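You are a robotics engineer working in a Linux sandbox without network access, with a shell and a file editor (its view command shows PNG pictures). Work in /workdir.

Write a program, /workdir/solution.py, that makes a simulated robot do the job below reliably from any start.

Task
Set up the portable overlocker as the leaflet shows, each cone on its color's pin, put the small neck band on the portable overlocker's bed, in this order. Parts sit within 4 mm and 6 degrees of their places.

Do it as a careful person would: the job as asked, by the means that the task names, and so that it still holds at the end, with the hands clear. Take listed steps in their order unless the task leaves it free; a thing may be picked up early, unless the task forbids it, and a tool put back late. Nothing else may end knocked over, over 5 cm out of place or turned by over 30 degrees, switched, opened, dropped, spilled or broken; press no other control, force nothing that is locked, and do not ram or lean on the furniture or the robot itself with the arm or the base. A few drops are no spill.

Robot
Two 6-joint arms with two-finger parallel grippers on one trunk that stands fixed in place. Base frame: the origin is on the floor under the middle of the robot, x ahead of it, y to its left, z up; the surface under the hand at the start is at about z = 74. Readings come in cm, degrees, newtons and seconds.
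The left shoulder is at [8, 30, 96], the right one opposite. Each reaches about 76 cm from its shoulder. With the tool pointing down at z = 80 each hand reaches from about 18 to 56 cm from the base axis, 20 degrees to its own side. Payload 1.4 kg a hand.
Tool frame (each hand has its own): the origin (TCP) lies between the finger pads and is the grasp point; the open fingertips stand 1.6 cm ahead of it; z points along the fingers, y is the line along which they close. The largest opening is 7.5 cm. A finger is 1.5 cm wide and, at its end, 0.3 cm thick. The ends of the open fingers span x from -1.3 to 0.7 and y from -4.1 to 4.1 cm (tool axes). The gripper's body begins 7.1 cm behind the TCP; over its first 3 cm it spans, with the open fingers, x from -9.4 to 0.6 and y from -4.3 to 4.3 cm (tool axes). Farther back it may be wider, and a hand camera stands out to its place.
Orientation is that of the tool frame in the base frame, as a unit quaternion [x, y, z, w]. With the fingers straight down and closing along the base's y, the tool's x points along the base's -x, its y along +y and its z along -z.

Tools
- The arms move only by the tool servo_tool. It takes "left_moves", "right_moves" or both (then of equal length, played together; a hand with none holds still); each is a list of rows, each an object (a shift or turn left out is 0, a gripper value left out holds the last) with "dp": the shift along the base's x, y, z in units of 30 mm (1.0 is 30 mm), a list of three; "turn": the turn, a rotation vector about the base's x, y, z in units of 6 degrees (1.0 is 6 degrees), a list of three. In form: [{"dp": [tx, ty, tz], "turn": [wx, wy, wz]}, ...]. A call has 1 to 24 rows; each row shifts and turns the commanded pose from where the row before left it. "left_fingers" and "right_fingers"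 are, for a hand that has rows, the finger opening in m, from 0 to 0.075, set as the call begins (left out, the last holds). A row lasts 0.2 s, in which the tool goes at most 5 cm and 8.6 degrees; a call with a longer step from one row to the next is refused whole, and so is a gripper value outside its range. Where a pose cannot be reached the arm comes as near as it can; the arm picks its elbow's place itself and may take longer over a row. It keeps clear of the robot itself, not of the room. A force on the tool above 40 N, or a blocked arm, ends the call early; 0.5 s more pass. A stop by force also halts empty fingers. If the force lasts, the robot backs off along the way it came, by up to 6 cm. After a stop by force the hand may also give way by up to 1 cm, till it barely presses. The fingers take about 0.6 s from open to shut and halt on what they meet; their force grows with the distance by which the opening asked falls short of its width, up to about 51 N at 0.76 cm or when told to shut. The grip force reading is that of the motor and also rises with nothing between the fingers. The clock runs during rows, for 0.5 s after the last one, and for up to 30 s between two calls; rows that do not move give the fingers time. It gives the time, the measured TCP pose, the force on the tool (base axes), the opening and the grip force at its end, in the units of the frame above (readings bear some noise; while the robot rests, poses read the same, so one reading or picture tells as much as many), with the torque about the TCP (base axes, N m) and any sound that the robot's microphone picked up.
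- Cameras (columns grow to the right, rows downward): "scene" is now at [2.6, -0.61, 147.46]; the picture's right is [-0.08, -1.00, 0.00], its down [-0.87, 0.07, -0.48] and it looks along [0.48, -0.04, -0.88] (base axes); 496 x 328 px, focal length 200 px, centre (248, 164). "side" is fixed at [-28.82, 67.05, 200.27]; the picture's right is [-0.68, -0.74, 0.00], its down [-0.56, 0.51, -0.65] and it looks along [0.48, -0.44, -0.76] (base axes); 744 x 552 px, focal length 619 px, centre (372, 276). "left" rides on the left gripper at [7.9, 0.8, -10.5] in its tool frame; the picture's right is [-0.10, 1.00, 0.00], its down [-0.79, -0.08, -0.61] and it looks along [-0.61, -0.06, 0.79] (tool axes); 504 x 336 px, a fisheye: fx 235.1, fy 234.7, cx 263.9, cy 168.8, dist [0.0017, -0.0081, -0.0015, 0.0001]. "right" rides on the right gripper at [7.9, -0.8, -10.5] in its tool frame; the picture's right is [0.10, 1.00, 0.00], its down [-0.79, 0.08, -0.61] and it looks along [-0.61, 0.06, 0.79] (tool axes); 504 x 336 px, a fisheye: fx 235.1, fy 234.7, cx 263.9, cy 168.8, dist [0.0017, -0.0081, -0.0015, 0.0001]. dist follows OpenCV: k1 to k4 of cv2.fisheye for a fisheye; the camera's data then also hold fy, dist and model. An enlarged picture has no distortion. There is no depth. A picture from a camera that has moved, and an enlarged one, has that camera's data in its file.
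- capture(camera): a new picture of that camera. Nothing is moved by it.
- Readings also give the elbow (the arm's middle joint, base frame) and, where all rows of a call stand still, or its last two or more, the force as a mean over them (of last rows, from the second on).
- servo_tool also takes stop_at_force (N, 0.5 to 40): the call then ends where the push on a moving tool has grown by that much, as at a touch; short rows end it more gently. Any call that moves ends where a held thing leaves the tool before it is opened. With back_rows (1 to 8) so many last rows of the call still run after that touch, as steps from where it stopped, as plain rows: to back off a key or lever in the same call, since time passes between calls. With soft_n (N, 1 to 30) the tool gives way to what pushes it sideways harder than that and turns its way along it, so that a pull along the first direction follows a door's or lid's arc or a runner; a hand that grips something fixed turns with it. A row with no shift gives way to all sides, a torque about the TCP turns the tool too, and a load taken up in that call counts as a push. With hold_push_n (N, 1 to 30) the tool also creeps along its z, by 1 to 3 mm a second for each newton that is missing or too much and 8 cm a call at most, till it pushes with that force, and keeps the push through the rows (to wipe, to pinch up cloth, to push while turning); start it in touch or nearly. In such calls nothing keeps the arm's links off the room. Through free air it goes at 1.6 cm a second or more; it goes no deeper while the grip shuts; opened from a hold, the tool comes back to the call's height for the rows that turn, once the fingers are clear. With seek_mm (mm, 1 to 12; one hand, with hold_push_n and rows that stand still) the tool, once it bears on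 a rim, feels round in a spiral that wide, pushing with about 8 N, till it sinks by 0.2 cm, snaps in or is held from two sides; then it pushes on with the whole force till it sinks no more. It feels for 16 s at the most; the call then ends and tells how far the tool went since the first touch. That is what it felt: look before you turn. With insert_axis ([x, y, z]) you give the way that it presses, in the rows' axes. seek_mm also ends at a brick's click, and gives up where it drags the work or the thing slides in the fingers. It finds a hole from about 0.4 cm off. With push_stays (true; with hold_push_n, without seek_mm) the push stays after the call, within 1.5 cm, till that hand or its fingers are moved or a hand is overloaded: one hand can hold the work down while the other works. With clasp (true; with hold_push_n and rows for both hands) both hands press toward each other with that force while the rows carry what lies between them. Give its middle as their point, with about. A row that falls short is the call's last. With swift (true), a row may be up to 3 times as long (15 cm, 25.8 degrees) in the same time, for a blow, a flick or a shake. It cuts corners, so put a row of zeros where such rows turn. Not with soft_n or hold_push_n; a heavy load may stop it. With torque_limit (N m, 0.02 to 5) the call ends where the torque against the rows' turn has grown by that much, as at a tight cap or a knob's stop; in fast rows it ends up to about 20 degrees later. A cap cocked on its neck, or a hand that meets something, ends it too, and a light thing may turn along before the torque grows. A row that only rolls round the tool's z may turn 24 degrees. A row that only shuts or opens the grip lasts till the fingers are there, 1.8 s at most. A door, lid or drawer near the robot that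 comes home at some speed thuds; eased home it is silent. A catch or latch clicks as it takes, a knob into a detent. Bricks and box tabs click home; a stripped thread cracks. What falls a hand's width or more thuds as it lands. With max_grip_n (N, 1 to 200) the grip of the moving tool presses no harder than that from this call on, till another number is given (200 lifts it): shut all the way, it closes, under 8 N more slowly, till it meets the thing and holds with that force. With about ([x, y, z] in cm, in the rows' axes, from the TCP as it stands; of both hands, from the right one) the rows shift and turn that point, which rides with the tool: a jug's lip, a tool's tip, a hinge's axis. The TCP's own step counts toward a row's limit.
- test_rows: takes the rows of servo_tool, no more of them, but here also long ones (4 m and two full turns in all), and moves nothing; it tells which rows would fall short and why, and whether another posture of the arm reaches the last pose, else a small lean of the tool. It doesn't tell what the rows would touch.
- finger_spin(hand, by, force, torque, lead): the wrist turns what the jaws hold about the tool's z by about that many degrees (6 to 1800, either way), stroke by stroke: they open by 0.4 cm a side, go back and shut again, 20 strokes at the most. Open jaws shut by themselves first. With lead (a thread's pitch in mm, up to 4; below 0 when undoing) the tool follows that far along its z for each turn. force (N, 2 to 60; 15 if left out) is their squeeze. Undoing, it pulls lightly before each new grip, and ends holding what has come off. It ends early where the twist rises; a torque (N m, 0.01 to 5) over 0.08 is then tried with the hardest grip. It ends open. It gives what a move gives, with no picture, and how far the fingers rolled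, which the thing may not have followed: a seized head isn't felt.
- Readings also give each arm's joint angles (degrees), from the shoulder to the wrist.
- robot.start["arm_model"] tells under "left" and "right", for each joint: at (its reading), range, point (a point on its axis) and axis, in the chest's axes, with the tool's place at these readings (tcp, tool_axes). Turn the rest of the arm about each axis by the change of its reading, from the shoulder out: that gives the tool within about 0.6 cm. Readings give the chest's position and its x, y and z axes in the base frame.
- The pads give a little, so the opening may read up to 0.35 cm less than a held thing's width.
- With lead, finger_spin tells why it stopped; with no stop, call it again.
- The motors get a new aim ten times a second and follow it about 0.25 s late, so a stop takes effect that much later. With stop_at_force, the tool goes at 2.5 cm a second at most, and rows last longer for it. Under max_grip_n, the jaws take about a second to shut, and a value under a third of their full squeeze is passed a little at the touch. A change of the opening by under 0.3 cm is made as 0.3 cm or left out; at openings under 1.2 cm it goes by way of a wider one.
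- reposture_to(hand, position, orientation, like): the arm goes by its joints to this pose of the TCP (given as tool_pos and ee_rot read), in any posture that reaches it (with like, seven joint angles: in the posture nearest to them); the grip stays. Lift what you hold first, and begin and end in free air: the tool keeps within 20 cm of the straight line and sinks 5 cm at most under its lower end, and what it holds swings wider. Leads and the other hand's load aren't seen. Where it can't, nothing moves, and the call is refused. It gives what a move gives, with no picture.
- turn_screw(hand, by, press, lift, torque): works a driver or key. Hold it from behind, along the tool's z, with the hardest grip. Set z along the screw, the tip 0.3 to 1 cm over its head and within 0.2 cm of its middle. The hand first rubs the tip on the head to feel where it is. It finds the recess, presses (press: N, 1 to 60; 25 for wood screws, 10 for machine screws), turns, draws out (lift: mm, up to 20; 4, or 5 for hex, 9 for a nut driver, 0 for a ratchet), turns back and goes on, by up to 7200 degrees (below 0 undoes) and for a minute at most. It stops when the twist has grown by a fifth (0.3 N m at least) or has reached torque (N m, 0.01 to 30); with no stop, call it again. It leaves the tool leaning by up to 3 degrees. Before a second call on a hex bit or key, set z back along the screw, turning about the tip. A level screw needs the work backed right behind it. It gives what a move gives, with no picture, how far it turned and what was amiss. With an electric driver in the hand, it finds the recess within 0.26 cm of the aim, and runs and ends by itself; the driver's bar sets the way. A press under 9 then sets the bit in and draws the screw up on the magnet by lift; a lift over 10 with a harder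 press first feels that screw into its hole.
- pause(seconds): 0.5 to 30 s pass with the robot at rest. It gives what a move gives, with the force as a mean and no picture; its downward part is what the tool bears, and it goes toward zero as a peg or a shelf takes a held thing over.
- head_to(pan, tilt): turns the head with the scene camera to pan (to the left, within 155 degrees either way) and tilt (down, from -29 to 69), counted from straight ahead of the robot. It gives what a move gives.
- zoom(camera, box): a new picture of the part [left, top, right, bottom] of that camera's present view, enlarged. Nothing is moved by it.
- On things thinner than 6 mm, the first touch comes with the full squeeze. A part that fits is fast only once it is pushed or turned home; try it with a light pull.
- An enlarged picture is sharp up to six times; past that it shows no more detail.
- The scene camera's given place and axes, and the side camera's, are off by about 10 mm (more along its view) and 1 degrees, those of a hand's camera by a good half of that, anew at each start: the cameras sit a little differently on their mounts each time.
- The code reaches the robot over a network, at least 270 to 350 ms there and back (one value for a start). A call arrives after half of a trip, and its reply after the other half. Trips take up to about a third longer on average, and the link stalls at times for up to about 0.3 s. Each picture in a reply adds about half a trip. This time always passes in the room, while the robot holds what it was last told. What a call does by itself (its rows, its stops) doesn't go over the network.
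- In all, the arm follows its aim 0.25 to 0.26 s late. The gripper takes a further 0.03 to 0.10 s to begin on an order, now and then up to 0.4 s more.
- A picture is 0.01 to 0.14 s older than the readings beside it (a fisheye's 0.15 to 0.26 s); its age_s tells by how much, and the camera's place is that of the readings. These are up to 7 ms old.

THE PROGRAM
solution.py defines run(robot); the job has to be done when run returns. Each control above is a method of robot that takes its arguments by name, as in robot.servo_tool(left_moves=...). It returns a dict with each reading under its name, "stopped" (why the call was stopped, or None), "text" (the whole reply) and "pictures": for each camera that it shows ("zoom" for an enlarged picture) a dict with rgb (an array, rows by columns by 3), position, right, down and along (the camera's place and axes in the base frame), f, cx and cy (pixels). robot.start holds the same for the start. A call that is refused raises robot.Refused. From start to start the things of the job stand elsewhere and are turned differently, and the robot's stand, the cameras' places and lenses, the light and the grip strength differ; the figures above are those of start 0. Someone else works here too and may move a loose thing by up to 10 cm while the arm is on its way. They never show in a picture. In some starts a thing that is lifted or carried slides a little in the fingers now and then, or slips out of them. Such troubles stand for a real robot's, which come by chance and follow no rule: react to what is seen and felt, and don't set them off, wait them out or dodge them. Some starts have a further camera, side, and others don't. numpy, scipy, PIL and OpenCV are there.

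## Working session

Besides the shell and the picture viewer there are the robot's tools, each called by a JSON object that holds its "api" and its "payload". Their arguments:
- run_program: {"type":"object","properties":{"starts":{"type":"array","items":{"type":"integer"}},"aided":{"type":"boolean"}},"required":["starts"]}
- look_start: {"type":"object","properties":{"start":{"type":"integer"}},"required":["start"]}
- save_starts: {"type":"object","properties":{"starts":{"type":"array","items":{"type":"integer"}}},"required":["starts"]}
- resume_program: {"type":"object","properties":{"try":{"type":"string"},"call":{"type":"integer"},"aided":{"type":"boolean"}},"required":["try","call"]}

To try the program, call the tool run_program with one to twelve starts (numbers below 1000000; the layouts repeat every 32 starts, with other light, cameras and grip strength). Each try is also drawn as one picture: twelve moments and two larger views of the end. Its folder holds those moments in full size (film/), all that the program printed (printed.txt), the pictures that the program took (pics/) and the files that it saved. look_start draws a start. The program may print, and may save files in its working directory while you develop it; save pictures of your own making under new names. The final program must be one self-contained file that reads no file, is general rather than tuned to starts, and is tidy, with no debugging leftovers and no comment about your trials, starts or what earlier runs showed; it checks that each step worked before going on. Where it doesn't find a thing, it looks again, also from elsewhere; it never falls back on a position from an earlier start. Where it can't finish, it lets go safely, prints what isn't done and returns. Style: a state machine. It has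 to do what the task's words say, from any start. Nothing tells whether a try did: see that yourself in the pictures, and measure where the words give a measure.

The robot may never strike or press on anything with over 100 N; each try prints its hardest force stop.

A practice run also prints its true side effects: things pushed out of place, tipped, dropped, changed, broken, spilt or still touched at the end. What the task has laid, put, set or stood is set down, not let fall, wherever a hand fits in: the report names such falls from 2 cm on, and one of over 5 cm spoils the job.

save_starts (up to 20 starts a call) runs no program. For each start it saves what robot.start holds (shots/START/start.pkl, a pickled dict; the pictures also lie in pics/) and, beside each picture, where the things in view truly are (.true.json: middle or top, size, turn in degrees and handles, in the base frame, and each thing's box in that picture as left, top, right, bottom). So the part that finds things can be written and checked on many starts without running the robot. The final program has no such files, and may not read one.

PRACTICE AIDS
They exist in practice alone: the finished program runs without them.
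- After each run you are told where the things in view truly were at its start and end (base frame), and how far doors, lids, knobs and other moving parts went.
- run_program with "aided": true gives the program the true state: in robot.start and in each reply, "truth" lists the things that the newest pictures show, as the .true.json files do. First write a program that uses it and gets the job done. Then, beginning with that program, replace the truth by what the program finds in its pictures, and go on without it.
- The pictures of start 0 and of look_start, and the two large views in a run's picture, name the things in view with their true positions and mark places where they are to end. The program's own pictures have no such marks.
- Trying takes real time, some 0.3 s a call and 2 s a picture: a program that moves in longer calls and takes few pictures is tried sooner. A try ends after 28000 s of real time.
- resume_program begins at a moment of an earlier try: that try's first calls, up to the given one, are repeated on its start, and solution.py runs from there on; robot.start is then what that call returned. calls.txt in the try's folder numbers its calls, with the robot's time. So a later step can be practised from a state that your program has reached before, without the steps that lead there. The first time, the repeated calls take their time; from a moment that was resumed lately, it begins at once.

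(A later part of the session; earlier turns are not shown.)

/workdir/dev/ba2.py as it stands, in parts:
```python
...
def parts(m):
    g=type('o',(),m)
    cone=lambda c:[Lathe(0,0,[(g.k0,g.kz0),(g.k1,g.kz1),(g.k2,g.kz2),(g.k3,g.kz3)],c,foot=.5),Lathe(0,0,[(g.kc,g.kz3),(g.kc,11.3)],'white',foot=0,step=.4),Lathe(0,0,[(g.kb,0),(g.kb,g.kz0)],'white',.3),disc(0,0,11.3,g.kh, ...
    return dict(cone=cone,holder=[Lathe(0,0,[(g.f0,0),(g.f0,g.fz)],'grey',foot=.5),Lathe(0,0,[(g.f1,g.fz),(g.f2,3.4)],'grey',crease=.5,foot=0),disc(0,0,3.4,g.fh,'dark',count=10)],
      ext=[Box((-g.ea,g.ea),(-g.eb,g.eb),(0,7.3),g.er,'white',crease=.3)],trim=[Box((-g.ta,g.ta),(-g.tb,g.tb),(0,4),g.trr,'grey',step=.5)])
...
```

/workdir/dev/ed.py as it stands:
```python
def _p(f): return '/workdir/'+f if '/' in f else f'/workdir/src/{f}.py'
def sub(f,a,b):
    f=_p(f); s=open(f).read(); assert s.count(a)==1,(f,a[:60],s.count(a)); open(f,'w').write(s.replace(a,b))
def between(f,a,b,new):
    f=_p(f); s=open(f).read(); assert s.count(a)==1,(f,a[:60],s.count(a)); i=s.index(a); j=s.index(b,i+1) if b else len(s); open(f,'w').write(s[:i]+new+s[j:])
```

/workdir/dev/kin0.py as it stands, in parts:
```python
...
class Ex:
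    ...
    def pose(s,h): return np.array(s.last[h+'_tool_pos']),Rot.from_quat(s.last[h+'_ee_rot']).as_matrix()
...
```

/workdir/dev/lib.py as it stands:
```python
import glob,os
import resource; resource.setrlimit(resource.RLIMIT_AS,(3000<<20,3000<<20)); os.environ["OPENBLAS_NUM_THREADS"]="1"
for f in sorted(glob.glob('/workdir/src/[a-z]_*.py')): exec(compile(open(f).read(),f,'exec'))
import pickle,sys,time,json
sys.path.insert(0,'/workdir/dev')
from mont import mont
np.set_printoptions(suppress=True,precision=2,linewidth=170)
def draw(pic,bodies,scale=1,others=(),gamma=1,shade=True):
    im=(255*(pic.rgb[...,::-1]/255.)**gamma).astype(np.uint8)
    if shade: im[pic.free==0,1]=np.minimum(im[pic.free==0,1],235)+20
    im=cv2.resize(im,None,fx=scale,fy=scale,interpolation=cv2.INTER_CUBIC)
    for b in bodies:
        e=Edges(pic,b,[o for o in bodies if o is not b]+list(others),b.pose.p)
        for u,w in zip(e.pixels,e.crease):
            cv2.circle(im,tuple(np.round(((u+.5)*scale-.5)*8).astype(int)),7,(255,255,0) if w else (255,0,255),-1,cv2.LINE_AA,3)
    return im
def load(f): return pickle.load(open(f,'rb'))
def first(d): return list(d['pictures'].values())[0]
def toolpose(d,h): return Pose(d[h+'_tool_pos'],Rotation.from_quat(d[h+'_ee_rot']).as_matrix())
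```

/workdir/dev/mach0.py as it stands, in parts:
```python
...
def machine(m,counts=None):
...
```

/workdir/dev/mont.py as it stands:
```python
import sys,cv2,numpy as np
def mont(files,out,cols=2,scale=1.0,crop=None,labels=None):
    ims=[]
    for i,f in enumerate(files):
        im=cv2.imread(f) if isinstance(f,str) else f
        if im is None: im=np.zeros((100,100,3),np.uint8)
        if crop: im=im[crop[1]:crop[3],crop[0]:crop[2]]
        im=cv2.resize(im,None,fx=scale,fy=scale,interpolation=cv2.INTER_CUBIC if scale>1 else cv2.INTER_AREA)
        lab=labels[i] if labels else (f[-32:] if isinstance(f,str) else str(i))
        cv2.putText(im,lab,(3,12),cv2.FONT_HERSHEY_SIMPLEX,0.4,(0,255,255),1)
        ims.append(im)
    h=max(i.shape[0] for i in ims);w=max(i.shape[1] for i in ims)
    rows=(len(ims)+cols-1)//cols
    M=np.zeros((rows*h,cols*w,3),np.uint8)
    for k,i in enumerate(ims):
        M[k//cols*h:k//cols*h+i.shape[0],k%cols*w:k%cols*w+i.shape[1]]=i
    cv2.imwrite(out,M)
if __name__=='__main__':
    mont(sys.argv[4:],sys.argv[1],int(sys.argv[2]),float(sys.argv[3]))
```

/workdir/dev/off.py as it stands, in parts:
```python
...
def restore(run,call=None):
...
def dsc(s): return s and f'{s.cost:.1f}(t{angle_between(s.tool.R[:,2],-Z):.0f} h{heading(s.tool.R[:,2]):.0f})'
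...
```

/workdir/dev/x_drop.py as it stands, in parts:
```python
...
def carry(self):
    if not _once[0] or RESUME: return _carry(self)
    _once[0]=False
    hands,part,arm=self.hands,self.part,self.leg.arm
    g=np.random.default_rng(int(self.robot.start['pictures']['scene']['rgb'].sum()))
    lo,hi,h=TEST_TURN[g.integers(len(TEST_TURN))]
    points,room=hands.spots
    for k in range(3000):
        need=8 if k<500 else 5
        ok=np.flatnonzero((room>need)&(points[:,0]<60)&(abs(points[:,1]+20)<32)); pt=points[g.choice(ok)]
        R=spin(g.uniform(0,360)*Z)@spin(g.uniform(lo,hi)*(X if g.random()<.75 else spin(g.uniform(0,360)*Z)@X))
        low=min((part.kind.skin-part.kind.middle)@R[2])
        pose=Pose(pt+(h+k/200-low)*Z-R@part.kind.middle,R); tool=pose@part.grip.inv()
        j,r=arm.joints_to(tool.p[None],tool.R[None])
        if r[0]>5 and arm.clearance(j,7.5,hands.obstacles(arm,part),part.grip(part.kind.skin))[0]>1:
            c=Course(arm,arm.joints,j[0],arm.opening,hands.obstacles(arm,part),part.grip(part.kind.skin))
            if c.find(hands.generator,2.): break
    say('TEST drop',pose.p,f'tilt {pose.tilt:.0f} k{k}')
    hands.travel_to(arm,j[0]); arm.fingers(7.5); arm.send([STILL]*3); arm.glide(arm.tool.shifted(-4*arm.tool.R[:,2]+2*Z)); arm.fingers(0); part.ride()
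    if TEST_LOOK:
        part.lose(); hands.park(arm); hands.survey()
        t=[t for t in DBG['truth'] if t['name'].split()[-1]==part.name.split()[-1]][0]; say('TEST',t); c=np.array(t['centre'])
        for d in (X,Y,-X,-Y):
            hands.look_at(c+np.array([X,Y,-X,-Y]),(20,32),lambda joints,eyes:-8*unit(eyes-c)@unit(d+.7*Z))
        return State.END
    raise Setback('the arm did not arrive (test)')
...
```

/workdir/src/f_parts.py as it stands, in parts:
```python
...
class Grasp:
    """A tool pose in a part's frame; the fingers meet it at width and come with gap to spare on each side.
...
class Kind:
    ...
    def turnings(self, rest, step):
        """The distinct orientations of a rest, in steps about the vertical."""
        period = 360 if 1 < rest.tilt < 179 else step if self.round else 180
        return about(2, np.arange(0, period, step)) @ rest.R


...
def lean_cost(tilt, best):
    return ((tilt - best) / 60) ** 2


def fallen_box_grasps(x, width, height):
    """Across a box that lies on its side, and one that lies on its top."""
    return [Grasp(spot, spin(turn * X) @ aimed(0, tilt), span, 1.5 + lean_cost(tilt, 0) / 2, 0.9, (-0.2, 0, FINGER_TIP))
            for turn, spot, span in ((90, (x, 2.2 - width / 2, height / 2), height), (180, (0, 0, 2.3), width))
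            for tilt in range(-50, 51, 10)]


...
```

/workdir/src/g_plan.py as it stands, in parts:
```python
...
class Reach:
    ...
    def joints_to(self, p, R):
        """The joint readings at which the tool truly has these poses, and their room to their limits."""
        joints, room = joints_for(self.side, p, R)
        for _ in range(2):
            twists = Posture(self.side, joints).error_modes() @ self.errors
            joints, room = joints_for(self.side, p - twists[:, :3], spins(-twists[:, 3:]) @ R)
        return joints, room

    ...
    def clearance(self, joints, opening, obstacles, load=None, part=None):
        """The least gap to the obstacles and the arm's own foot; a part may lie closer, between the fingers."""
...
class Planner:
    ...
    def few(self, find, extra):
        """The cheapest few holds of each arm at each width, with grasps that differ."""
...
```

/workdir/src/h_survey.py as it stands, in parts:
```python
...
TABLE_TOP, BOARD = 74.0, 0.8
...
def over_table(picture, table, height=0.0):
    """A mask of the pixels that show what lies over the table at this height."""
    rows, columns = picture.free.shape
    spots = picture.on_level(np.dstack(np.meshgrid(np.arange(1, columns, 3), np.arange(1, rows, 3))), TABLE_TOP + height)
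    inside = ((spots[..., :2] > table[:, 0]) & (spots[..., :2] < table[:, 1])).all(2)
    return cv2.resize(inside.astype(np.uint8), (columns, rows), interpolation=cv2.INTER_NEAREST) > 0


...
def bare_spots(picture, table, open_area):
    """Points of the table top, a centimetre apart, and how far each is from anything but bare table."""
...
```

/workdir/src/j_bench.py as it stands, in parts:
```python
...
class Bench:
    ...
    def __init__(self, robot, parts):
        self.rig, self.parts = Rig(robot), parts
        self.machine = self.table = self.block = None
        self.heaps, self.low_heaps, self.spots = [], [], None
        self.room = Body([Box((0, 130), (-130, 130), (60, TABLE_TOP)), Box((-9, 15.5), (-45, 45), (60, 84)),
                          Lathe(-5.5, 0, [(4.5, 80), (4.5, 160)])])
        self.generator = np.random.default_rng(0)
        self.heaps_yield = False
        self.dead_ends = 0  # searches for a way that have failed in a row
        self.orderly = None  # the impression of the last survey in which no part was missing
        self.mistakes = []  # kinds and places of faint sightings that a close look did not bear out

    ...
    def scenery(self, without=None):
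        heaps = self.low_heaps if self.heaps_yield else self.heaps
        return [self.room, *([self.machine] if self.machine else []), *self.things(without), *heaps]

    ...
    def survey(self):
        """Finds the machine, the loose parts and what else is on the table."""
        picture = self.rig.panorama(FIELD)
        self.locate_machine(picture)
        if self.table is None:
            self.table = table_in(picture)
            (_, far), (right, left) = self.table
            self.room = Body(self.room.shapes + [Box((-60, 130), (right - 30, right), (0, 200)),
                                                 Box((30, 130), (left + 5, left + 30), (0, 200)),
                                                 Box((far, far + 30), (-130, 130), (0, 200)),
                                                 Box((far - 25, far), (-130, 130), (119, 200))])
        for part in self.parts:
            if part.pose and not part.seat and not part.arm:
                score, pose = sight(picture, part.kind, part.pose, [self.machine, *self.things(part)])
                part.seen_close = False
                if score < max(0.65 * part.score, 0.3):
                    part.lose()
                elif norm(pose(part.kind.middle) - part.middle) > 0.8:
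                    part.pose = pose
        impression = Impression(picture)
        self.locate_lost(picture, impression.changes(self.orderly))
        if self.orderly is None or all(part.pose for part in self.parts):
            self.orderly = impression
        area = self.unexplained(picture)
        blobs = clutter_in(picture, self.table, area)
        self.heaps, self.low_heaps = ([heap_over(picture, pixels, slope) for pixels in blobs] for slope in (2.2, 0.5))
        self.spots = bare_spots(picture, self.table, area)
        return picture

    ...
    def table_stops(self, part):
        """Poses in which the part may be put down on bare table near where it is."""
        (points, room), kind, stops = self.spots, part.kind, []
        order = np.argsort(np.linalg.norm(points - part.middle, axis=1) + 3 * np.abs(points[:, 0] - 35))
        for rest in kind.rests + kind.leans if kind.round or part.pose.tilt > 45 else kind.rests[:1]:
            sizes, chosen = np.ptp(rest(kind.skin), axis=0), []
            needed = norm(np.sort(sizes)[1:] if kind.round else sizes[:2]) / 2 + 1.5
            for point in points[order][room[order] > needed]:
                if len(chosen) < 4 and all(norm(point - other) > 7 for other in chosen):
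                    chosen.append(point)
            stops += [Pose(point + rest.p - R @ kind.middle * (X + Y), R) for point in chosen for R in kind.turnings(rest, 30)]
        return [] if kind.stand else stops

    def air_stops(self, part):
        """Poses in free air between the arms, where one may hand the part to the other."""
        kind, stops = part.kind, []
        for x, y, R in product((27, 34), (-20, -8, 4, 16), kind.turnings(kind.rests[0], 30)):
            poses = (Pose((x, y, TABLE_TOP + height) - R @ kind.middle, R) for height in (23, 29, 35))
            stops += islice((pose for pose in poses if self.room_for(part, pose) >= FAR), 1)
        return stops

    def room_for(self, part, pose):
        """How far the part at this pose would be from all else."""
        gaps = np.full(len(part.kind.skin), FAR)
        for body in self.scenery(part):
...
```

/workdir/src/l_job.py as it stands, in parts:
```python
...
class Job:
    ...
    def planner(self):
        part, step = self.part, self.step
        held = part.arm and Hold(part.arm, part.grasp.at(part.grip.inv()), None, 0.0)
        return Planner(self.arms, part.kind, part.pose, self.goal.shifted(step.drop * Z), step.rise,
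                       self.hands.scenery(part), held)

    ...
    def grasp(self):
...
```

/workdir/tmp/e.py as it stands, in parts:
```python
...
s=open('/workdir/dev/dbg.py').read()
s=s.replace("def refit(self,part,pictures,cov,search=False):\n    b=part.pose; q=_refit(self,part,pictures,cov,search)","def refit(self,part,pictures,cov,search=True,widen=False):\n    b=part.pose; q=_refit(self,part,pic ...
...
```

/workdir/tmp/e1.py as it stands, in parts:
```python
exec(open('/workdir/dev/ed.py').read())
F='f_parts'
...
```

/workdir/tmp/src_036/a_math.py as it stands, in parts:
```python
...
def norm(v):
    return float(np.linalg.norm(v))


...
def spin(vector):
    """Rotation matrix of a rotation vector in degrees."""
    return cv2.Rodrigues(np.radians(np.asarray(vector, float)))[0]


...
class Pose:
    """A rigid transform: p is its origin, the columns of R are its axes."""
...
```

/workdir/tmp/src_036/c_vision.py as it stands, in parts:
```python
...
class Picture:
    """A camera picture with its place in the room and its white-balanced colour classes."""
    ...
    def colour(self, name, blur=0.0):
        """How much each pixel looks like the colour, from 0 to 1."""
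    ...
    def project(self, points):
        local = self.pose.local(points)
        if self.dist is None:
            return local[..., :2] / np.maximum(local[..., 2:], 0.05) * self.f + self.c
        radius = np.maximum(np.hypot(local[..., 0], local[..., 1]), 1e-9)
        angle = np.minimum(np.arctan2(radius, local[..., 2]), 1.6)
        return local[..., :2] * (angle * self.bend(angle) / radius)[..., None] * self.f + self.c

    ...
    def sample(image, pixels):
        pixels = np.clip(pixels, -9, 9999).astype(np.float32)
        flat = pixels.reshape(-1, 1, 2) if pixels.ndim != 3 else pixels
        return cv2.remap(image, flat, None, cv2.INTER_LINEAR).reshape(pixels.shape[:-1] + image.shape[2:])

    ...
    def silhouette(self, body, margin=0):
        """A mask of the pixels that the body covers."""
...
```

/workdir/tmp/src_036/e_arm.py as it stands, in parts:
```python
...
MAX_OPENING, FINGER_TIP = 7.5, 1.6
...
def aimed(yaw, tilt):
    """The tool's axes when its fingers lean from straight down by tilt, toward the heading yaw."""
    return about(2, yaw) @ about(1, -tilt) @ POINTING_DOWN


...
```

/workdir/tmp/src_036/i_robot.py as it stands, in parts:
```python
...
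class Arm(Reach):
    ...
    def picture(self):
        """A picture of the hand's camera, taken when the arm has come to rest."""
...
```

```bash
cd /workdir; cat > tmp/p1.py <<'E'
import sys; sys.argv=sys.argv[:1]
exec(open('/workdir/dev/off.py').read())
job=restore('038_start22',109); job.hands.dead_ends=0
h=job.hands; job.part=part=h.parts[0]; job.step=job.steps[0]; print(h.machine.pose.p,h.table)
for h.heaps_yield in (0,1):
    P=job.planner()
    picks=P.few(P.pick,lambda h:0); places=P.few(P.place,lambda h:h.grasp.cost)
    print([(q.arm.name[0],q.grasp.width,dsc(q.site)) for q in picks]); print([(q.arm.name[0],q.grasp.width,dsc(q.site)) for q in places])
    stops=h.table_stops(part); print(len(stops),{(*np.round(s(part.kind.middle)[:2]).tolist(),round(s.tilt)) for s in stops})
g=[g for g in part.kind.grasps if g.width==7.3]
arm=job.arms[1]
for gr in g:
    for S in part.kind.symmetries:
        T=part.pose@Pose(R=S)@gr.pose
        if T.R[2,2]>0: continue
        j,r=arm.joints_to(T.p[None],T.R[None]); print(j[0],r,[round(float(arm.clearance(j,7.5,[b])[0]),1) for b in h.scenery(part) if arm.clearance(j,7.5,[b])[0]<2.9],arm.clearance(j,7.5,[],part=part.body))
E
python tmp/p1.py
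```

```text
[38.2  36.97 74.  ] [[ 18.28  92.06]
 [-45.16  86.11]]
[]
[('r', 5.5, '2.1(t30 h89)'), ('l', 5.5, '2.3(t20 h-91)'), ('l', 5.5, '2.4(t0 h0)'), ('r', 5.5, '2.1(t50 h89)'), ('l', 5.5, '2.4(t40 h-91)'), ('l', 5.5, '2.4(t20 h89)'), ('l', 5.5, '2.7(t40 h-91)')]
192 {(62.0, -18.0, 90), (75.0, 53.0, 90), (73.0, 46.0, 0), (73.0, 46.0, 180), (70.0, 59.0, 25), (68.0, 52.0, 90), (35.0, 71.0, 90), (75.0, 53.0, 25), (68.0, 51.0, 0), (68.0, 51.0, 180), (72.0, 46.0, 90), (75.0, 53.0, 0), (75.0, 53.0, 180), (68.0, 52.0, 25), (35.0, 79.0, 90), (69.0, 58.0, 180), (69.0, 58.0, 0), (72.0, 46.0, 25), (28.0, 77.0, 90), (70.0, 59.0, 90)}
[]
[('r', 5.5, '2.1(t30 h89)'), ('l', 5.5, '2.3(t20 h-91)'), ('l', 5.5, '2.4(t0 h0)'), ('r', 5.5, '2.1(t50 h89)'), ('l', 5.5, '2.4(t40 h-91)'), ('l', 5.5, '2.4(t20 h89)'), ('l', 5.5, '2.7(t40 h-91)')]
192 {(62.0, -18.0, 90), (75.0, 53.0, 90), (73.0, 46.0, 0), (73.0, 46.0, 180), (70.0, 59.0, 25), (68.0, 52.0, 90), (35.0, 71.0, 90), (75.0, 53.0, 25), (68.0, 51.0, 0), (68.0, 51.0, 180), (72.0, 46.0, 90), (75.0, 53.0, 0), (75.0, 53.0, 180), (68.0, 52.0, 25), (35.0, 79.0, 90), (69.0, 58.0, 180), (69.0, 58.0, 0), (72.0, 46.0, 25), (28.0, 77.0, 90), (70.0, 59.0, 90)}
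[  51.7    86.36  183.21 -125.33   37.33 -141.05] [-37.33] [-5.9, -4.9, -4.9, -4.9, -4.9, -4.9, -4.9, -4.9, -4.9, -4.9, -4.9, -4.9, -4.9, -4.9, -4.9, -4.9, -4.9] [-4.91]
[  43.46   42.41  185.45  -78.55   26.73 -144.33] [-26.33] [-4.2, -3.1, -3.1, -3.1, -3.1, -3.1, -3.1, -3.1, -3.1, -3.1, -3.1, -3.1, -3.1, -3.1, -3.1, -3.1, -3.1] [-3.07]
[  35.77    4.75  180.09  -29.21   17.59 -148.38] [-30.38] [-2.0, -1.2, -1.2, -1.2, -1.2, -1.2, -1.2, -1.2, -1.2, -1.2, -1.2, -1.2, -1.2, -1.2, -1.2, -1.2, -1.2] [-1.16]
[  29.36   -4.31  171.75   -4.33   10.33 -152.44] [-34.44] [-0.9, 1.3, 1.3, 1.3, 1.3, 1.3, 1.3, 1.3, 1.3, 1.3, 1.3, 1.3, 1.3, 1.3, 1.3, 1.3, 1.3] [0.6]
[  24.31   -2.73  162.48   11.78    4.84 -156.23] [-38.23] [1.0] [0.6]
[  20.44    2.87  152.75   24.96    0.76 -159.65] [-41.65] [2.4] [0.6]
[  17.47   10.31  142.75   36.99   -2.25 -162.71] [-44.71] [0.9] [0.6]
[  15.21   18.73  132.55   48.49   -4.45 -165.45] [-47.45] [-0.9] [0.6]
[  13.46   27.71  122.21   59.73   -6.07 -167.91] [-49.91] [2.8, -1.1] [0.6]
[  12.1    37.07  111.71   70.84   -7.24 -170.15] [-52.15] [2.7, -0.6] [0.6]
[  11.05   46.7   101.07   81.9    -8.07 -172.2 ] [-54.2] [2.4, -1.5, 2.3, 1.2] [0.6]
```

```bash
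cd /workdir; sed -n 1,30p src/h_survey.py; sed -n 150,195p src/h_survey.py; grep -n "def opened\|def closed\|def grown" -A3 src/*.py
```

```text
# --------------------------------------------------------------------------- finding things in the scene camera's view

TABLE_TOP, BOARD = 74.0, 0.8
FARTHEST = 84.0  # no hand can take what lies farther ahead


def peaks(share, radius, count):
    """Pixels at the middles of the thickest patches, a radius apart."""
    heap = cv2.GaussianBlur(share[::2, ::2].astype(np.float32), (0, 0), radius / 5)
    floor, found = max(0.3 * heap.max(), 0.02), []
    while len(found) < count and heap.max() > floor:
        spot = cv2.minMaxLoc(heap)[3]
        found.append(2 * np.array(spot))
        cv2.circle(heap, spot, radius // 2, 0, -1)
    return found


def patches(mask, least):
    """The pixels of each connected patch of at least this size, the largest first."""
    _, labels, stats, _ = cv2.connectedComponentsWithStats(mask.astype(np.uint8))
    areas = stats[1:, cv2.CC_STAT_AREA]
    return [np.argwhere(labels == k + 1)[:, ::-1] for k in np.argsort(-areas) if areas[k] >= least]


def grown(mask, radius):
    return cv2.distanceTransform(1 - mask.astype(np.uint8), cv2.DIST_L2, 3) <= radius


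        near = [(score, other) for score, other in found if norm(pose(mark) - other(mark)) < 2]
        if not any(score > 0.75 or angle_between(pose.R[:, 2], other.R[:, 2]) < 60 for score, other in near):
            found.append(sight(picture, kind, pose, others))
        if len(found) >= 4 + 5 * count or sum(score > 0.75 for score, _ in found) >= count:
            break
    score, pose = max(found, key=lambda result: result[0], default=(1, None))
    if score < 0.85 and not kind.round:
        found += [sight(picture, kind, pose @ Pose(slide * X), others) for slide in (-4.5, -3, -1.5, 1.5, 3, 4.5)]
    return sorted(found, key=lambda result: -result[0])


def heap_over(picture, pixels, slope):
    """A hull for an unknown thing that fills these pixels and rises from its near foot at this slope."""
    eye = picture.pose.p
    edge = cv2.convexHull(pixels)[:, 0]
    edge = np.vstack([a + np.outer(midpoints(int(norm(b - a)) + 1), b - a) for a, b in zip(edge, np.roll(edge, -1, 0))])
    feet = picture.on_level(edge, TABLE_TOP)
    bearing, radius = np.arctan2(*(feet - eye).T[1::-1]), np.hypot(*(feet - eye).T[:2])
    nearest = np.where(np.abs(bearing[:, None] - bearing) < 0.01, radius, np.inf).min(1)
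    share = slope * (radius - nearest) / (eye[2] - TABLE_TOP + slope * radius)
    return Body([Hull(np.vstack([feet[::12] - Z, (feet + share[:, None] * (eye - feet))[::12]]))])


def clutter_in(picture, table, open_area):
    """The pixels of each thing on the table that is neither wood nor a known part."""
    inner = table + [1.5, -1.5]
    backdrop = Body([Box(inner[0, 1] + np.array([-1, 0]), inner[1], (TABLE_TOP, TABLE_TOP + 32))])
    behind = picture.silhouette(backdrop) & (picture.value > 0.5)
    area, glare = open_area & (over_table(picture, inner) | behind), picture.rgb.max(2) >= CLIPPED
    odd = (picture.colour('wood') < 0.3) & ~glare & area
    odd |= closed(odd, 14) & glare & area
    within = over_table(picture, inner + [[6, 0], [0, 0]])
    return [pixels for pixels in patches(opened(closed(opened(odd, 1), 5), 7), 900) if within[tuple(pixels.T[::-1])].sum() > 300]


def bare_spots(picture, table, open_area):
    """Points of the table top, a centimetre apart, and how far each is from anything but bare table."""
    red, green, _ = cv2.split(cv2.GaussianBlur(picture.image, (0, 0), 2) + 1)
    wood = (picture.colour('wood', 2) > 0.5) & open_area
    bare = wood & (green / red > np.median((green / red)[wood & over_table(picture, table)]) - 0.055)
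    x, y = np.meshgrid(np.arange(*table[0]), np.arange(*table[1]))
    points = np.dstack([x, y, 0 * x + TABLE_TOP])
    free = np.pad(Picture.sample(bare.astype(np.uint8), picture.project(points)), 1)
    return points.reshape(-1, 3), cv2.distanceTransform(free, cv2.DIST_L2, 3)[1:-1, 1:-1].ravel()
src/g_plan.py:263:    def grown(self, generator, tries):
src/g_plan.py-264-        """A way where two random trees from the ends meet, or None."""
src/g_plan.py-265-        trees = [[[end]] for end in self.ends]
src/g_plan.py-266-        for turn, target in enumerate(self.landmarks(generator, 4 * tries)[:tries]):
--
src/h_survey.py:27:def grown(mask, radius):
src/h_survey.py-28-    return cv2.distanceTransform(1 - mask.astype(np.uint8), cv2.DIST_L2, 3) <= radius
src/h_survey.py-29-
src/h_survey.py-30-
src/h_survey.py:31:def opened(mask, radius):
src/h_survey.py-32-    """The part of the mask that is at least twice the radius wide."""
src/h_survey.py-33-    return grown(~grown(~mask, radius), radius)
src/h_survey.py-34-
--
src/h_survey.py:36:def closed(mask, radius):
src/h_survey.py-37-    return ~opened(~mask, radius)
src/h_survey.py-38-
src/h_survey.py-39-
```

```bash
cd /workdir; cat > tmp/e2.py <<'E'
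exec(open('/workdir/dev/ed.py').read())
F='h_survey'
between(F,"def bare_spots(picture, table, open_area):",None,'''class BareTable:
    """Points of the table top, a centimetre apart, and how far each is from anything but bare table or a vacated area."""

    def __init__(self, picture, table, open_area, vacated):
        red, green, _ = cv2.split(cv2.GaussianBlur(picture.image, (0, 0), 2) + 1)
        wood = (picture.colour('wood', 2) > 0.5) & open_area
        bare = wood & (green / red > np.median((green / red)[wood & over_table(picture, table)]) - 0.055) | vacated
        x, y = np.meshgrid(np.arange(*table[0]), np.arange(*table[1]))
        self.points = np.dstack([x, y, 0 * x + TABLE_TOP])
        free = np.pad(Picture.sample(bare.astype(np.uint8), picture.project(self.points)), 1)
        self.room = cv2.distanceTransform(free, cv2.DIST_L2, 3)[1:-1, 1:-1]

    def spots(self, outline, margin, near):
        """A few points, apart from each other and handy from near, round which the outline has this margin."""
        corners = cv2.convexHull(np.round(outline[:, :2] + 20).astype(np.int32))
        points = self.points[cv2.erode(self.room, cv2.fillConvexPoly(np.zeros((41, 41), np.uint8), corners, 1)) > margin]
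        chosen = []
        while len(points) and len(chosen) < 4:
            chosen.append(points[np.argmin(np.linalg.norm(points - near, axis=1) + 3 * np.abs(points[:, 0] - 35))])
            points = points[np.linalg.norm(points - chosen[-1], axis=1) > 7]
        return chosen
''')
F='j_bench'
sub(F,"self.heaps, self.low_heaps, self.spots = [], [], None","self.heaps, self.low_heaps, self.bare = [], [], None")
sub(F,"        self.spots = bare_spots(picture, self.table, area)\n","""        fallen = [part.body for part in self.parts if part.pose and part.kind.boxy and part.pose.tilt > 45]
        self.bare = BareTable(picture, self.table, area, np.any([picture.silhouette(body, 9) for body in fallen], axis=0))
""")
between(F,"        (points, room), kind, stops = self.spots","    def air_stops",'''        kind, stops = part.kind, []
        for rest in kind.rests + kind.leans if kind.round or part.pose.tilt > 45 else kind.rests[:1]:
            girth = norm(np.sort(np.ptp(rest(kind.skin), axis=0))[1:]) / 2
            for R in kind.turnings(rest, 30):
                outline, margin = (np.zeros((1, 3)), girth + 1.5) if kind.round else ((kind.skin - kind.middle) @ R.T, 1.5)
                stops += [Pose(point + rest.p - R @ kind.middle * (X + Y), R) for point in self.bare.spots(outline, margin, part.middle)]
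        return [] if kind.stand else stops

''')
F='f_parts'
sub(F,'''    return [Grasp(spot, spin(turn * X) @ aimed(0, tilt), span, 1.5 + lean_cost(tilt, 0) / 2, 0.9, (-0.2, 0, FINGER_TIP))
            for turn, spot, span in ((90, (x, 2.2 - width / 2, height / 2), height), (180, (0, 0, 2.3), width))
            for tilt in range(-50, 51, 10)]''','''    side, top = (90, (x, 2.2 - width / 2, height / 2), height), (180, (0, 0, 2.3), width)
    return [Grasp(spot, spin(turn * X) @ aimed(yaw, tilt), span, 1.5 + lean_cost(tilt, 0) / 2, 0.9, (-0.2, 0, FINGER_TIP))
            for yaw, turn, spot, span in ((0, *side), (180, *side), (0, *top)) for tilt in range(-50, 51, 10)]''')
sub('dev/x_drop.py',"points,room=hands.spots","points,room=hands.bare.points.reshape(-1,3),hands.bare.room.ravel()")
E
python tmp/e2.py; rm -f runs/038_*/snap*; dev/mk extension "[(80,100,1.5)]" False
```

```text
2812 lines 141 kB
```

{"api": "run_program", "payload": {"starts": [22,28,7,17], "aided": true}}

```text
start 22: the program ran to its end; ended at 286 s after 151 calls; force stops 0; side effects: none; picture: runs/040_start22/film.png
truly, at the start (base frame, cm): cone holder middle [22.5, 57.8, 76.5], turned 90.0 degrees; thread cone middle [46.5, 49.0, 80.4], turned 90.0 degrees; cone holder middle [22.5, 49.2, 76.5], turned 90.0 degrees; thread cone middle [37.9, 60.7, 80.4], turned -158.0 degrees; cone holder middle [25.3, 66.8, 75.7], turned 100.0 degrees; thread cone middle [49.2, 57.5, 80.4], turned -125.0 degrees; cone holder middle [29.5, 49.2, 76.5], turned 90.0 degrees; thread cone middle [37.5, 49.0, 80.4], turned 90.0 degrees; thread tree middle [45.4, -16.9, 89.0], turned -1.0 degrees; bed extension middle [45.8, -1.9, 78.4], turned -91.0 degrees; trim catcher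 middle [45.6, -10.1, 76.8], turned -1.0 degrees; small neck band middle [26.5, -4.3, 74.2], its own corners [[23.0, -12.2, 74.1], [29.6, -12.3, 74.1], [29.9, -12.2, 74.2], [23.3, -12.2, 74.3]], 55% lying open; portable overlocker's bed top [26.7, 21.7, 83.5], turned 0.0 degrees; orange shorts middle [47.5, -29.5, 78.2], its own corners (two of the hem, then the upper outer ends) [[42.7, -26.7, 74.1], [46.1, -35.1, 74.1], [51.3, -31.9, 74.4], [51.2, -27.0, 74.1]], the middle of its top edge [54.9, -27.5, 74.2], 19% lying open; cone board middle [35.0, 53.5, 75.1], turned -90.0 degrees; fittings board middle [45.6, -9.1, 76.0], turned -91.0 degrees
truly, at the end (base frame, cm): cone holder middle [22.5, 57.8, 76.5], turned 90.0 degrees; thread cone middle [46.5, 49.0, 80.4], turned 90.0 degrees; cone holder middle [22.5, 49.2, 76.5], turned 90.0 degrees; cone holder middle [25.3, 66.8, 75.7], turned 100.0 degrees; thread cone middle [49.2, 57.5, 80.4], turned -125.0 degrees; cone holder middle [29.5, 49.2, 76.5], turned 90.0 degrees; thread cone middle [37.5, 49.0, 80.4], turned 90.0 degrees; thread tree middle [45.4, -16.9, 89.0], turned -1.0 degrees; bed extension middle [24.6, 21.8, 79.8], turned 180.0 degrees; trim catcher middle [45.6, -10.1, 76.8], turned -1.0 degrees; small neck band middle [26.5, -4.3, 74.2], its own corners [[23.0, -12.2, 74.1], [29.6, -12.3, 74.1], [29.9, -12.2, 74.2], [23.3, -12.2, 74.3]], 55% lying open; portable overlocker's bed top [26.7, 21.7, 83.5], turned 0.0 degrees; portable overlocker middle [38.5, 24.5, 86.7], turned 0.0 degrees; cone board middle [35.0, 53.5, 75.1], turned -90.0 degrees; fittings board middle [45.6, -9.1, 76.0], turned -91.0 degrees
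setback: the right arm did not arrive
not done: trim catcher, cone holder, cone holder, cone holder, cone holder, blue cone, green cone, red cone, yellow cone, thread tree, neck band
real 184s, cpu 51s, 151 calls, 419 MB

start 28: the program ran to its end; ended at 271 s after 152 calls; force stops 0; side effects: none; picture: runs/040_start28/film.png
truly, at the start (base frame, cm): cone holder middle [22.6, 38.7, 76.5], turned 90.0 degrees; thread cone middle [60.8, 35.0, 76.3], turned 83.0 degrees; cone holder middle [22.5, 30.1, 76.5], turned 90.0 degrees; thread cone middle [37.6, 38.9, 80.4], turned 90.0 degrees; cone holder middle [28.9, 42.8, 76.4], turned -86.0 degrees; thread cone middle [47.7, 39.9, 80.4], turned -130.0 degrees; cone holder middle [29.5, 30.1, 76.5], turned 90.0 degrees; thread cone middle [37.5, 29.9, 80.4], turned 90.0 degrees; thread tree middle [49.0, -35.2, 89.0], turned 2.0 degrees; bed extension middle [48.6, -20.2, 78.4], turned -88.0 degrees; trim catcher middle [48.9, -28.4, 76.8], turned 2.0 degrees; small neck band middle [26.5, -24.3, 74.2], its own corners [[23.0, -32.2, 74.1], [29.6, -32.3, 74.1], [29.9, -32.2, 74.2], [23.3, -32.2, 74.3]], 55% lying open; portable overlocker's bed top [26.7, 1.7, 83.5], turned 0.0 degrees; fittings board middle [48.8, -27.4, 76.0], turned -88.0 degrees; grey cardigan middle [49.5, 55.9, 76.8], its own corners (two of the hem, then the upper outer ends) [[50.3, 63.3, 74.3], [56.5, 48.0, 74.3], [49.4, 50.4, 74.5], [43.8, 56.1, 74.2]], the middle of its top edge [55.3, 58.6, 74.2], 16% lying open; orange shorts middle [47.5, -49.5, 78.2], its own corners (two of the hem, then the upper outer ends) [[42.7, -46.7, 74.1], [46.1, -55.1, 74.1], [51.3, -51.9, 74.4], [51.2, -47.0, 74.1]], the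 middle of its top edge [54.9, -47.5, 74.2], 19% lying open
truly, at the end (base frame, cm): cone holder middle [22.6, 38.7, 76.5], turned 90.0 degrees; thread cone middle [60.8, 35.0, 76.3], turned 83.0 degrees; cone holder middle [22.5, 30.1, 76.5], turned 90.0 degrees; thread cone middle [37.6, 38.9, 80.4], turned 90.0 degrees; cone holder middle [28.9, 42.8, 76.4], turned -86.0 degrees; thread cone middle [47.7, 39.9, 80.4], turned -130.0 degrees; cone holder middle [29.5, 30.1, 76.5], turned 90.0 degrees; thread cone middle [37.5, 29.9, 80.4], turned 90.0 degrees; thread tree middle [49.0, -35.2, 89.0], turned 2.0 degrees; bed extension middle [24.6, 1.7, 79.8], turned 0.0 degrees; trim catcher middle [48.9, -28.4, 76.8], turned 2.0 degrees; small neck band middle [26.5, -24.3, 74.2], its own corners [[23.0, -32.2, 74.1], [29.6, -32.3, 74.1], [29.9, -32.2, 74.2], [23.3, -32.2, 74.3]], 55% lying open; portable overlocker's bed top [26.7, 1.7, 83.5], turned 0.0 degrees; portable overlocker middle [38.5, 4.5, 86.7], turned 0.0 degrees; fittings board middle [48.8, -27.4, 76.0], turned -88.0 degrees; cone board middle [35.1, 34.4, 75.1], turned -90.0 degrees
setback: the arm did not arrive (test)
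not done: trim catcher, cone holder, cone holder, cone holder, cone holder, blue cone, green cone, red cone, yellow cone, thread tree, neck band
real 174s, cpu 45s, 152 calls, 423 MB

start 7: the program ran to its end; ended at 373 s after 176 calls; force stops 0; side effects: none; picture: runs/040_start7/film.png
truly, at the start (base frame, cm): cone holder middle [27.5, 32.8, 76.5], turned 90.0 degrees; thread cone middle [56.1, 24.9, 80.4], turned -135.0 degrees; cone holder middle [27.5, 24.2, 76.5], turned 90.0 degrees; thread cone middle [44.6, 36.2, 80.4], turned -88.0 degrees; cone holder middle [37.0, 36.9, 76.4], turned 164.0 degrees; thread cone middle [51.5, 33.0, 80.4], turned 90.0 degrees; cone holder middle [34.5, 24.2, 76.5], turned 90.0 degrees; thread cone middle [44.0, 26.0, 80.4], turned -17.0 degrees; thread tree middle [52.8, -40.3, 89.0], turned 3.0 degrees; bed extension middle [59.5, -25.9, 78.4], turned 90.0 degrees; trim catcher middle [52.3, -33.5, 76.8], turned 3.0 degrees; small neck band middle [31.5, -29.3, 74.2], its own corners [[28.0, -37.2, 74.1], [34.6, -37.3, 74.1], [34.9, -37.2, 74.2], [28.3, -37.2, 74.3]], 55% lying open; portable overlocker's bed top [31.7, -3.3, 83.5], turned 0.0 degrees; cone board middle [40.0, 28.5, 75.1], turned -90.0 degrees; fittings board middle [52.3, -32.5, 76.0], turned -87.0 degrees; grey cardigan middle [54.5, 50.9, 76.8], its own corners (two of the hem, then the upper outer ends) [[55.3, 58.3, 74.3], [61.5, 43.0, 74.3], [54.4, 45.4, 74.5], [48.8, 51.1, 74.2]], the middle of its top edge [60.3, 53.6, 74.2], 16% lying open
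truly, at the end (base frame, cm): cone holder middle [27.5, 32.8, 76.5], turned 90.0 degrees; thread cone middle [56.1, 24.9, 80.4], turned -135.0 degrees; cone holder middle [27.5, 24.2, 76.5], turned 90.0 degrees; thread cone middle [44.6, 36.2, 80.4], turned -88.0 degrees; cone holder middle [37.0, 36.9, 76.4], turned 164.0 degrees; thread cone middle [51.5, 33.0, 80.4], turned 90.0 degrees; cone holder middle [34.5, 24.2, 76.5], turned 90.0 degrees; thread cone middle [44.0, 26.0, 80.4], turned -17.0 degrees; thread tree middle [52.7, -39.1, 89.0], turned -1.0 degrees; bed extension middle [39.0, -33.4, 79.5], turned -174.0 degrees; trim catcher middle [52.6, -32.0, 76.8], turned -1.0 degrees; small neck band middle [31.6, -29.2, 74.2], its own corners [[28.3, -37.3, 74.1], [34.9, -37.1, 74.1], [35.3, -36.8, 74.2], [28.7, -37.3, 74.3]], 56% lying open; portable overlocker's bed top [31.7, -3.3, 83.5], turned 0.0 degrees
setback: the arm did not arrive (test)
setback: the right arm did not arrive
setback: no way to bring the bed extension to its place
setback: no way to bring the bed extension to its place
setback: no way to bring the bed extension to its place
setback: no way to bring the bed extension to its place
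setback: no way to bring the bed extension to its place
not done: bed extension, trim catcher, cone holder, cone holder, cone holder, cone holder, blue cone, green cone, red cone, yellow cone, thread tree, neck band
real 265s, cpu 97s, 176 calls, 419 MB

start 17: the program ran to its end; ended at 265 s after 141 calls; force stops 0; side effects: none; picture: runs/040_start17/film.png
truly, at the start (base frame, cm): cone holder middle [27.5, 32.8, 76.5], turned 90.0 degrees; thread cone middle [51.5, 24.0, 80.4], turned 90.0 degrees; cone holder middle [27.5, 24.2, 76.5], turned 90.0 degrees; thread cone middle [44.2, 32.7, 80.4], turned 92.0 degrees; cone holder middle [34.5, 32.8, 76.5], turned 90.0 degrees; thread cone middle [61.6, 25.5, 79.6], turned 144.0 degrees; cone holder middle [34.5, 24.2, 76.5], turned 90.0 degrees; thread cone middle [42.5, 24.0, 80.4], turned 90.0 degrees; thread tree middle [51.7, -40.2, 89.0], turned -9.0 degrees; bed extension middle [54.1, -25.5, 78.4], turned -99.0 degrees; trim catcher middle [52.8, -33.6, 76.8], turned -9.0 degrees; small neck band middle [31.5, -29.3, 74.2], its own corners [[28.0, -37.2, 74.1], [34.6, -37.3, 74.1], [34.9, -37.2, 74.2], [28.3, -37.2, 74.3]], 55% lying open; portable overlocker's bed top [31.7, -3.3, 83.5], turned 0.0 degrees; cone board middle [40.0, 28.5, 75.1], turned -90.0 degrees; fittings board middle [52.9, -32.6, 76.0], turned -99.0 degrees; grey cardigan middle [54.5, 50.9, 76.8], its own corners (two of the hem, then the upper outer ends) [[55.3, 58.3, 74.3], [61.5, 43.0, 74.3], [54.4, 45.4, 74.5], [48.8, 51.1, 74.2]], the middle of its top edge [60.3, 53.6, 74.2], 16% lying open
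truly, at the end (base frame, cm): cone holder middle [27.5, 32.8, 76.5], turned 90.0 degrees; thread cone middle [51.5, 24.0, 80.4], turned 90.0 degrees; cone holder middle [27.5, 24.2, 76.5], turned 90.0 degrees; thread cone middle [44.2, 32.7, 80.4], turned 92.0 degrees; cone holder middle [34.5, 32.8, 76.5], turned 90.0 degrees; thread cone middle [61.6, 25.5, 79.6], turned 144.0 degrees; cone holder middle [34.5, 24.2, 76.5], turned 90.0 degrees; thread cone middle [42.5, 24.0, 80.4], turned 90.0 degrees; thread tree middle [51.7, -40.2, 89.0], turned -9.0 degrees; bed extension middle [29.7, -3.3, 79.8], turned 0.0 degrees; trim catcher middle [52.8, -33.6, 76.8], turned -9.0 degrees; small neck band middle [31.5, -29.3, 74.2], its own corners [[28.0, -37.2, 74.1], [34.6, -37.3, 74.1], [34.9, -37.2, 74.2], [28.3, -37.2, 74.3]], 55% lying open; portable overlocker's bed top [31.7, -3.3, 83.5], turned 0.0 degrees; portable overlocker middle [43.5, -0.5, 86.7], turned 0.0 degrees; cone board middle [40.0, 28.5, 75.1], turned -90.0 degrees; fittings board middle [52.9, -32.6, 76.0], turned -99.0 degrees
setback: the arm did not arrive (test)
not done: trim catcher, cone holder, cone holder, cone holder, cone holder, blue cone, green cone, red cone, yellow cone, thread tree, neck band
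real 181s, cpu 49s, 141 calls, 421 MB
```

```bash
cd /workdir; for s in 22 28 17 7; do echo "--- $s"; sed -n '/TEST drop/,$p' runs/040_start$s/log.txt | grep -v "survey M\|learn\|== [CGAR]\|lower" | cut -c1-170 | head -24; done
```

```text
--- 22
[79|155|90] TEST drop [ 27.35 -29.8   84.48] tilt 83 k201
[80|159|92] STOPPED stopped in row 5 (right hand): the held thing left the tool; the commanded pose is now the measured one
[80|159|92] MISS joints [43.07 30.65 81.79 36.31 17.02 16.27] path [[38, 38, 85, 34, 17, 36], [49, 23, 79, 40, 18, -4], [49, 23, 79, 40, 18, -5], [64, 30, 108, 64, 43, 19
[88|164|108] == EXAMINE bed extension
[98|210|137] holes False facing -0.83
[98|210|137] examined [45.55 -2.15 78.15] t179 -> [45.4  -2.19 78.55] t1 z [0.01 0.01 1.  ] err [ 0.07 -0.04  0.15] true tilt 0 yaw -81.0
[106|216|147] == PLAN bed extension 2.5 left w5.5 [45.37 -2.22 74.9 ] 0.2(t19 h7) 2.3(t20 h-91) final  
[111|231|151] refit bed extension q0.99 at [  8.   -39.23   0.98] t0.3 y8.1 d0.24/0.4 err [ 0.2  -0.22  0.23] true tilt 0 yaw -81.0
[114|236|153] refit bed extension q0.88 at [  8.01 -39.24   1.02] t0.3 y8.2 d0.04/0.1 err [ 0.22 -0.22  0.27] true tilt 0 yaw -81.0
[117|241|155] grip 5.42 of 5.5
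[121|245|158] refit bed extension q0.87 at [  7.75 -39.15   3.45] t0.7 y8.1 d0.02/0.3 err [ 0.19 -0.25  0.3 ] true tilt 1 yaw -81.0
[125|254|164] refit bed extension q0.98 at [-13.16 -16.68   5.75] t0.9 y-90.6 d0.14/0.6 err [-0.   -0.19 -0.  ] true tilt 1 yaw -180.0
[125|254|165] == SEAT bed extension
[129|256|167] refit bed extension q0.77 at [-13.17 -16.51   5.78] t0.8 y-90.6 d0.13/0.2 err [-0.03 -0.02  0.03] true tilt 1 yaw -180.0
[136|263|172] refit bed extension q0.76 at [-13.06 -17.01   4.75] t0.4 y-90.7 d0.03/0.5 err [-0.03  0.01 -0.  ] true tilt 0 yaw -180.0
[146|279|181] refit bed extension q0.77 at [-13.22 -16.82   2.03] t1.6 y-91.2 d0.77/1.7 err [-0.03  0.03 -0.12] true tilt 0 yaw 180.0
[151|285|184] refit bed extension q0.77 at [-13.1  -16.92   1.81] t0.3 y-90.9 d0.27/1.7 err [ 0.01 -0.01 -0.34] true tilt 0 yaw 180.0
--- 28
[72|134|78] TEST drop [ 28.34 -46.72  86.21] tilt 82 k245
[86|155|99] == EXAMINE bed extension
[98|194|127] holes False facing -0.72
[98|194|127] examined [ 32.31 -41.53  83.77] t90 -> [ 32.41 -41.77  83.47] t90 z [ 0.3   0.95 -0.  ] err [ 0.13 -0.13 -0.13] true tilt 90 yaw -17.0
[106|199|134] == PLAN bed extension 3.2 right w5.5 [ 31.3  -45.24  83.47] 1.0(t60 h-108) 2.1(t30 h90) final  
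[112|216|142] refit bed extension q0.73 at [ -5.86 -62.77   9.9 ] t90.4 y-100.6 d0.74/0.6 err [-0.31 -0.57  0.28] true tilt 90 yaw -17.0
[117|222|144] refit bed extension q0.68 at [ -5.86 -62.62  10.  ] t90.5 y-91.4 d0.17/0.4 err [-0.29 -0.43  0.37] true tilt 90 yaw -17.0
[119|226|146] grip 5.44 of 5.5
[123|229|149] refit bed extension q0.78 at [ -5.65 -62.4   12.35] t89.7 y-4.1 d0.12/0.4 err [-0.2  -0.2   0.47] true tilt 89 yaw -18.0
[128|244|157] refit bed extension q0.92 at [-13.11 -17.74   5.3 ] t1.4 y89.1 d0.04/0.2 err [-0.11 -0.05  0.05] true tilt 1 yaw 0.0
[128|244|157] == SEAT bed extension
[132|246|159] refit bed extension q0.88 at [-13.08 -17.7    5.3 ] t1.4 y89.0 d0.02/0.1 err [-0.08 -0.01  0.05] true tilt 1 yaw 0.0
[137|250|162] refit bed extension q0.91 at [-13.1  -17.06   4.9 ] t0.3 y89.6 d0.05/0.4 err [-0.11  0.05  0.05] true tilt 0 yaw 0.0
[147|265|171] refit bed extension q0.92 at [-13.05 -16.98   2.19] t0.5 y89.2 d0.64/0.8 err [0.02 0.04 0.04] true tilt 0 yaw 0.0
[152|270|174] refit bed extension q0.90 at [-13.03 -16.9    2.04] t0.8 y89.4 d0.17/0.9 err [ 0.03  0.06 -0.11] true tilt 0 yaw 0.0
--- 17
[67|129|79] TEST drop [ 29.98 -50.44  84.75] tilt 90 k31
[81|154|106] == EXAMINE bed extension
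[94|196|136] holes False facing -0.91
[94|196|136] examined [ 25.14 -52.2   77.8 ] t1 -> [ 25.21 -52.46  77.62] t3 z [0.   0.04 1.  ] err [ 0.01 -0.09  0.02] true tilt 0 yaw -103.0
[102|201|146] == PLAN bed extension 2.5 right w5.5 [ 25.2  -52.62  73.97] 0.2(t11 h-26) 2.3(t10 h90) final  
[105|214|149] refit bed extension q0.89 at [-15.5  -67.15   0.31] t2.1 y166.0 d0.54/0.8 err [ 0.11 -0.52  0.36] true tilt 0 yaw -103.0
[107|218|151] refit bed extension q0.67 at [-15.38 -67.25   0.41] t2.0 y165.9 d0.19/0.7 err [ 0.19 -0.63  0.46] true tilt 0 yaw -103.0
[109|222|152] grip 5.45 of 5.5
[111|224|154] refit bed extension q0.56 at [-15.41 -67.16   3.19] t1.9 y166.0 d0.05/0.3 err [ 0.05 -0.64  0.54] true tilt 0 yaw -103.0
[116|235|162] refit bed extension q0.92 at [-12.97 -16.88   5.42] t0.5 y-90.5 d0.11/0.7 err [ 0.06  0.1  -0.13] true tilt 1 yaw 0.0
[116|235|162] == SEAT bed extension
[120|238|165] refit bed extension q0.86 at [-13.   -16.97   5.44] t1.0 y-90.4 d0.13/0.5 err [ 0.06  0.01 -0.11] true tilt 1 yaw 0.0
[126|243|169] refit bed extension q0.81 at [-13.13 -16.97   4.77] t0.5 y-90.1 d0.01/0.3 err [ 0.    0.03 -0.18] true tilt 1 yaw 0.0
[136|259|178] refit bed extension q0.78 at [-13.08 -16.99   2.  ] t0.6 y-90.5 d0.68/0.9 err [-0.07 -0.03 -0.15] true tilt 0 yaw 0.0
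[141|264|181] refit bed extension q0.91 at [-12.79 -16.95   2.03] t2.9 y-90.2 d0.29/2.9 err [ 0.04 -0.   -0.13] true tilt 0 yaw 0.0
--- 7
[59|127|69] TEST drop [ 33.56 -54.71  85.25] tilt 90 k43
[74|154|93] == EXAMINE bed extension
[86|200|125] holes False facing -0.97
[86|200|125] examined [ 38.58 -48.18  76.84] t89 -> [ 38.56 -48.22  76.87] t87 z [-0.54  0.84  0.05] err [ 0.3  -0.14 -0.33] true tilt 90 yaw -148.0
[94|206|147] == PLAN bed extension 8.4 right w7.3 [ 40.54 -51.28  76.7 ] 1.5(t14 h44) 1.8(t65 h-11) via [ 40.16 -51.06  75.03] 90/25  
[97|232|154] refit bed extension q0.95 at [ -3.44 -64.     3.05] t88.9 y32.2 d0.48/1.6 err [ 0.23  0.2  -0.07] true tilt 90 yaw -148.0
[99|236|155] refit bed extension q0.76 at [ -3.47 -64.02   3.26] t89.9 y32.2 d0.21/1.1 err [0.21 0.18 0.06] true tilt 90 yaw -152.0
[105|248|160] grip 7.27 of 7.3
[107|250|162] refit bed extension q0.71 at [ -3.02 -64.5    6.08] t89.8 y32.0 d0.18/0.2 err [0.36 0.11 0.29] true tilt 90 yaw -143.0
[112|260|170] refit bed extension q0.89 at [ -3.7  -63.79   4.04] t24.6 y-89.7 d0.05/0.5 err [-0.08 -0.71  0.16] true tilt 25 yaw 180.0
[112|260|170] == SET_DOWN bed extension
[121|287|191] MISS joints [-48.73  -3.11 135.86 -22.98 -41.52  33.28] path [[-54, 46, 150, -80, -39, 65], [-54, 46, 150, -80, -39, 65], [-54, 46, 150, -79, -39, 65], [-63
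[121|287|191] !! SETBACK the right arm did not arrive
[129|291|206] == EXAMINE bed extension
[140|331|227] holes False facing -0.11
[140|331|227] examined [79.08 -4.08 82.87] t95 -> [ 78.91 -11.05  76.48] t29 z [ 0.49 -0.02  0.87] err [38.93 22.83 -3.02] true tilt 91 yaw -174.0
[148|337|235] !! SETBACK no way to bring the bed extension to its place
[155|337|242] !! SETBACK no way to bring the bed extension to its place
[162|337|250] !! SETBACK no way to bring the bed extension to its place
[169|337|257] !! SETBACK no way to bring the bed extension to its place
[176|337|265] !! SETBACK no way to bring the bed extension to its place
```

```bash
cd /workdir; sed -n '/SET_DOWN/,$p' runs/040_start7/log.txt | cut -c1-900 | head -12; sed -n 110,123p runs/040_start7/calls.txt; cd runs/040_start7; ls film; python ../../dev/mont.py /workdir/tmp/m.png 2 0.9 o0112_extension0.jpg o0129_survey.jpg
```

```text
[112|260|170] == SET_DOWN bed extension
[118|279|186] lower F3 from [0.02 0.91 1.71] h -0.08 [-0.12 -1.1 ] [ 1. -0.  2.]
[121|287|191] MISS joints [-48.73  -3.11 135.86 -22.98 -41.52  33.28] path [[-54, 46, 150, -80, -39, 65], [-54, 46, 150, -80, -39, 65], [-54, 46, 150, -79, -39, 65], [-63, 16, 156, -61, -52, 47], [-63, 11, 156, -58, -54, 46], [-64, 10, 157, -58, -55, 46], [-55, 0, 144, -37, -50, 39], [0, -20, 61, 69, 0, 0]] |
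[121|287|191] !! SETBACK the right arm did not arrive
[121|287|191] == RECOVER bed extension
[129|291|206] survey M [43.56 13.04 74.  ] 0.3 lost [] heaps 4
[129|291|206] == EXAMINE bed extension
[132|311|211] learn right q0.00 n9 
[140|331|227] holes False facing -0.11
[140|331|227] examined [79.08 -4.08 82.87] t95 -> [ 78.91 -11.05  76.48] t29 z [ 0.49 -0.02  0.87] err [38.93 22.83 -3.02] true tilt 91 yaw -174.0
[148|337|233] survey M [43.56 13.04 74.  ] 0.3 lost [] heaps 4
[148|337|235] !! SETBACK no way to bring the bed extension to its place
110 258.2 s capture
111 259.8 s pause
112 260.2 s capture
113 261.6 s servo_tool
114 262.6 s servo_tool
115 263.7 s servo_tool
116 269.4 s servo_tool
117 274.5 s servo_tool
118 279.2 s servo_tool
119 280.7 s servo_tool
120 282.0 s servo_tool
121 286.7 s servo_tool
122 290.8 s servo_tool
123 291.1 s capture
00_0s.png
01_20s.png
02_49s.png
03_76s.png
04_102s.png
05_124s.png
06_154s.png
07_198s.png
08_254s.png
09_311s.png
10_345s.png
11_373s.png
```

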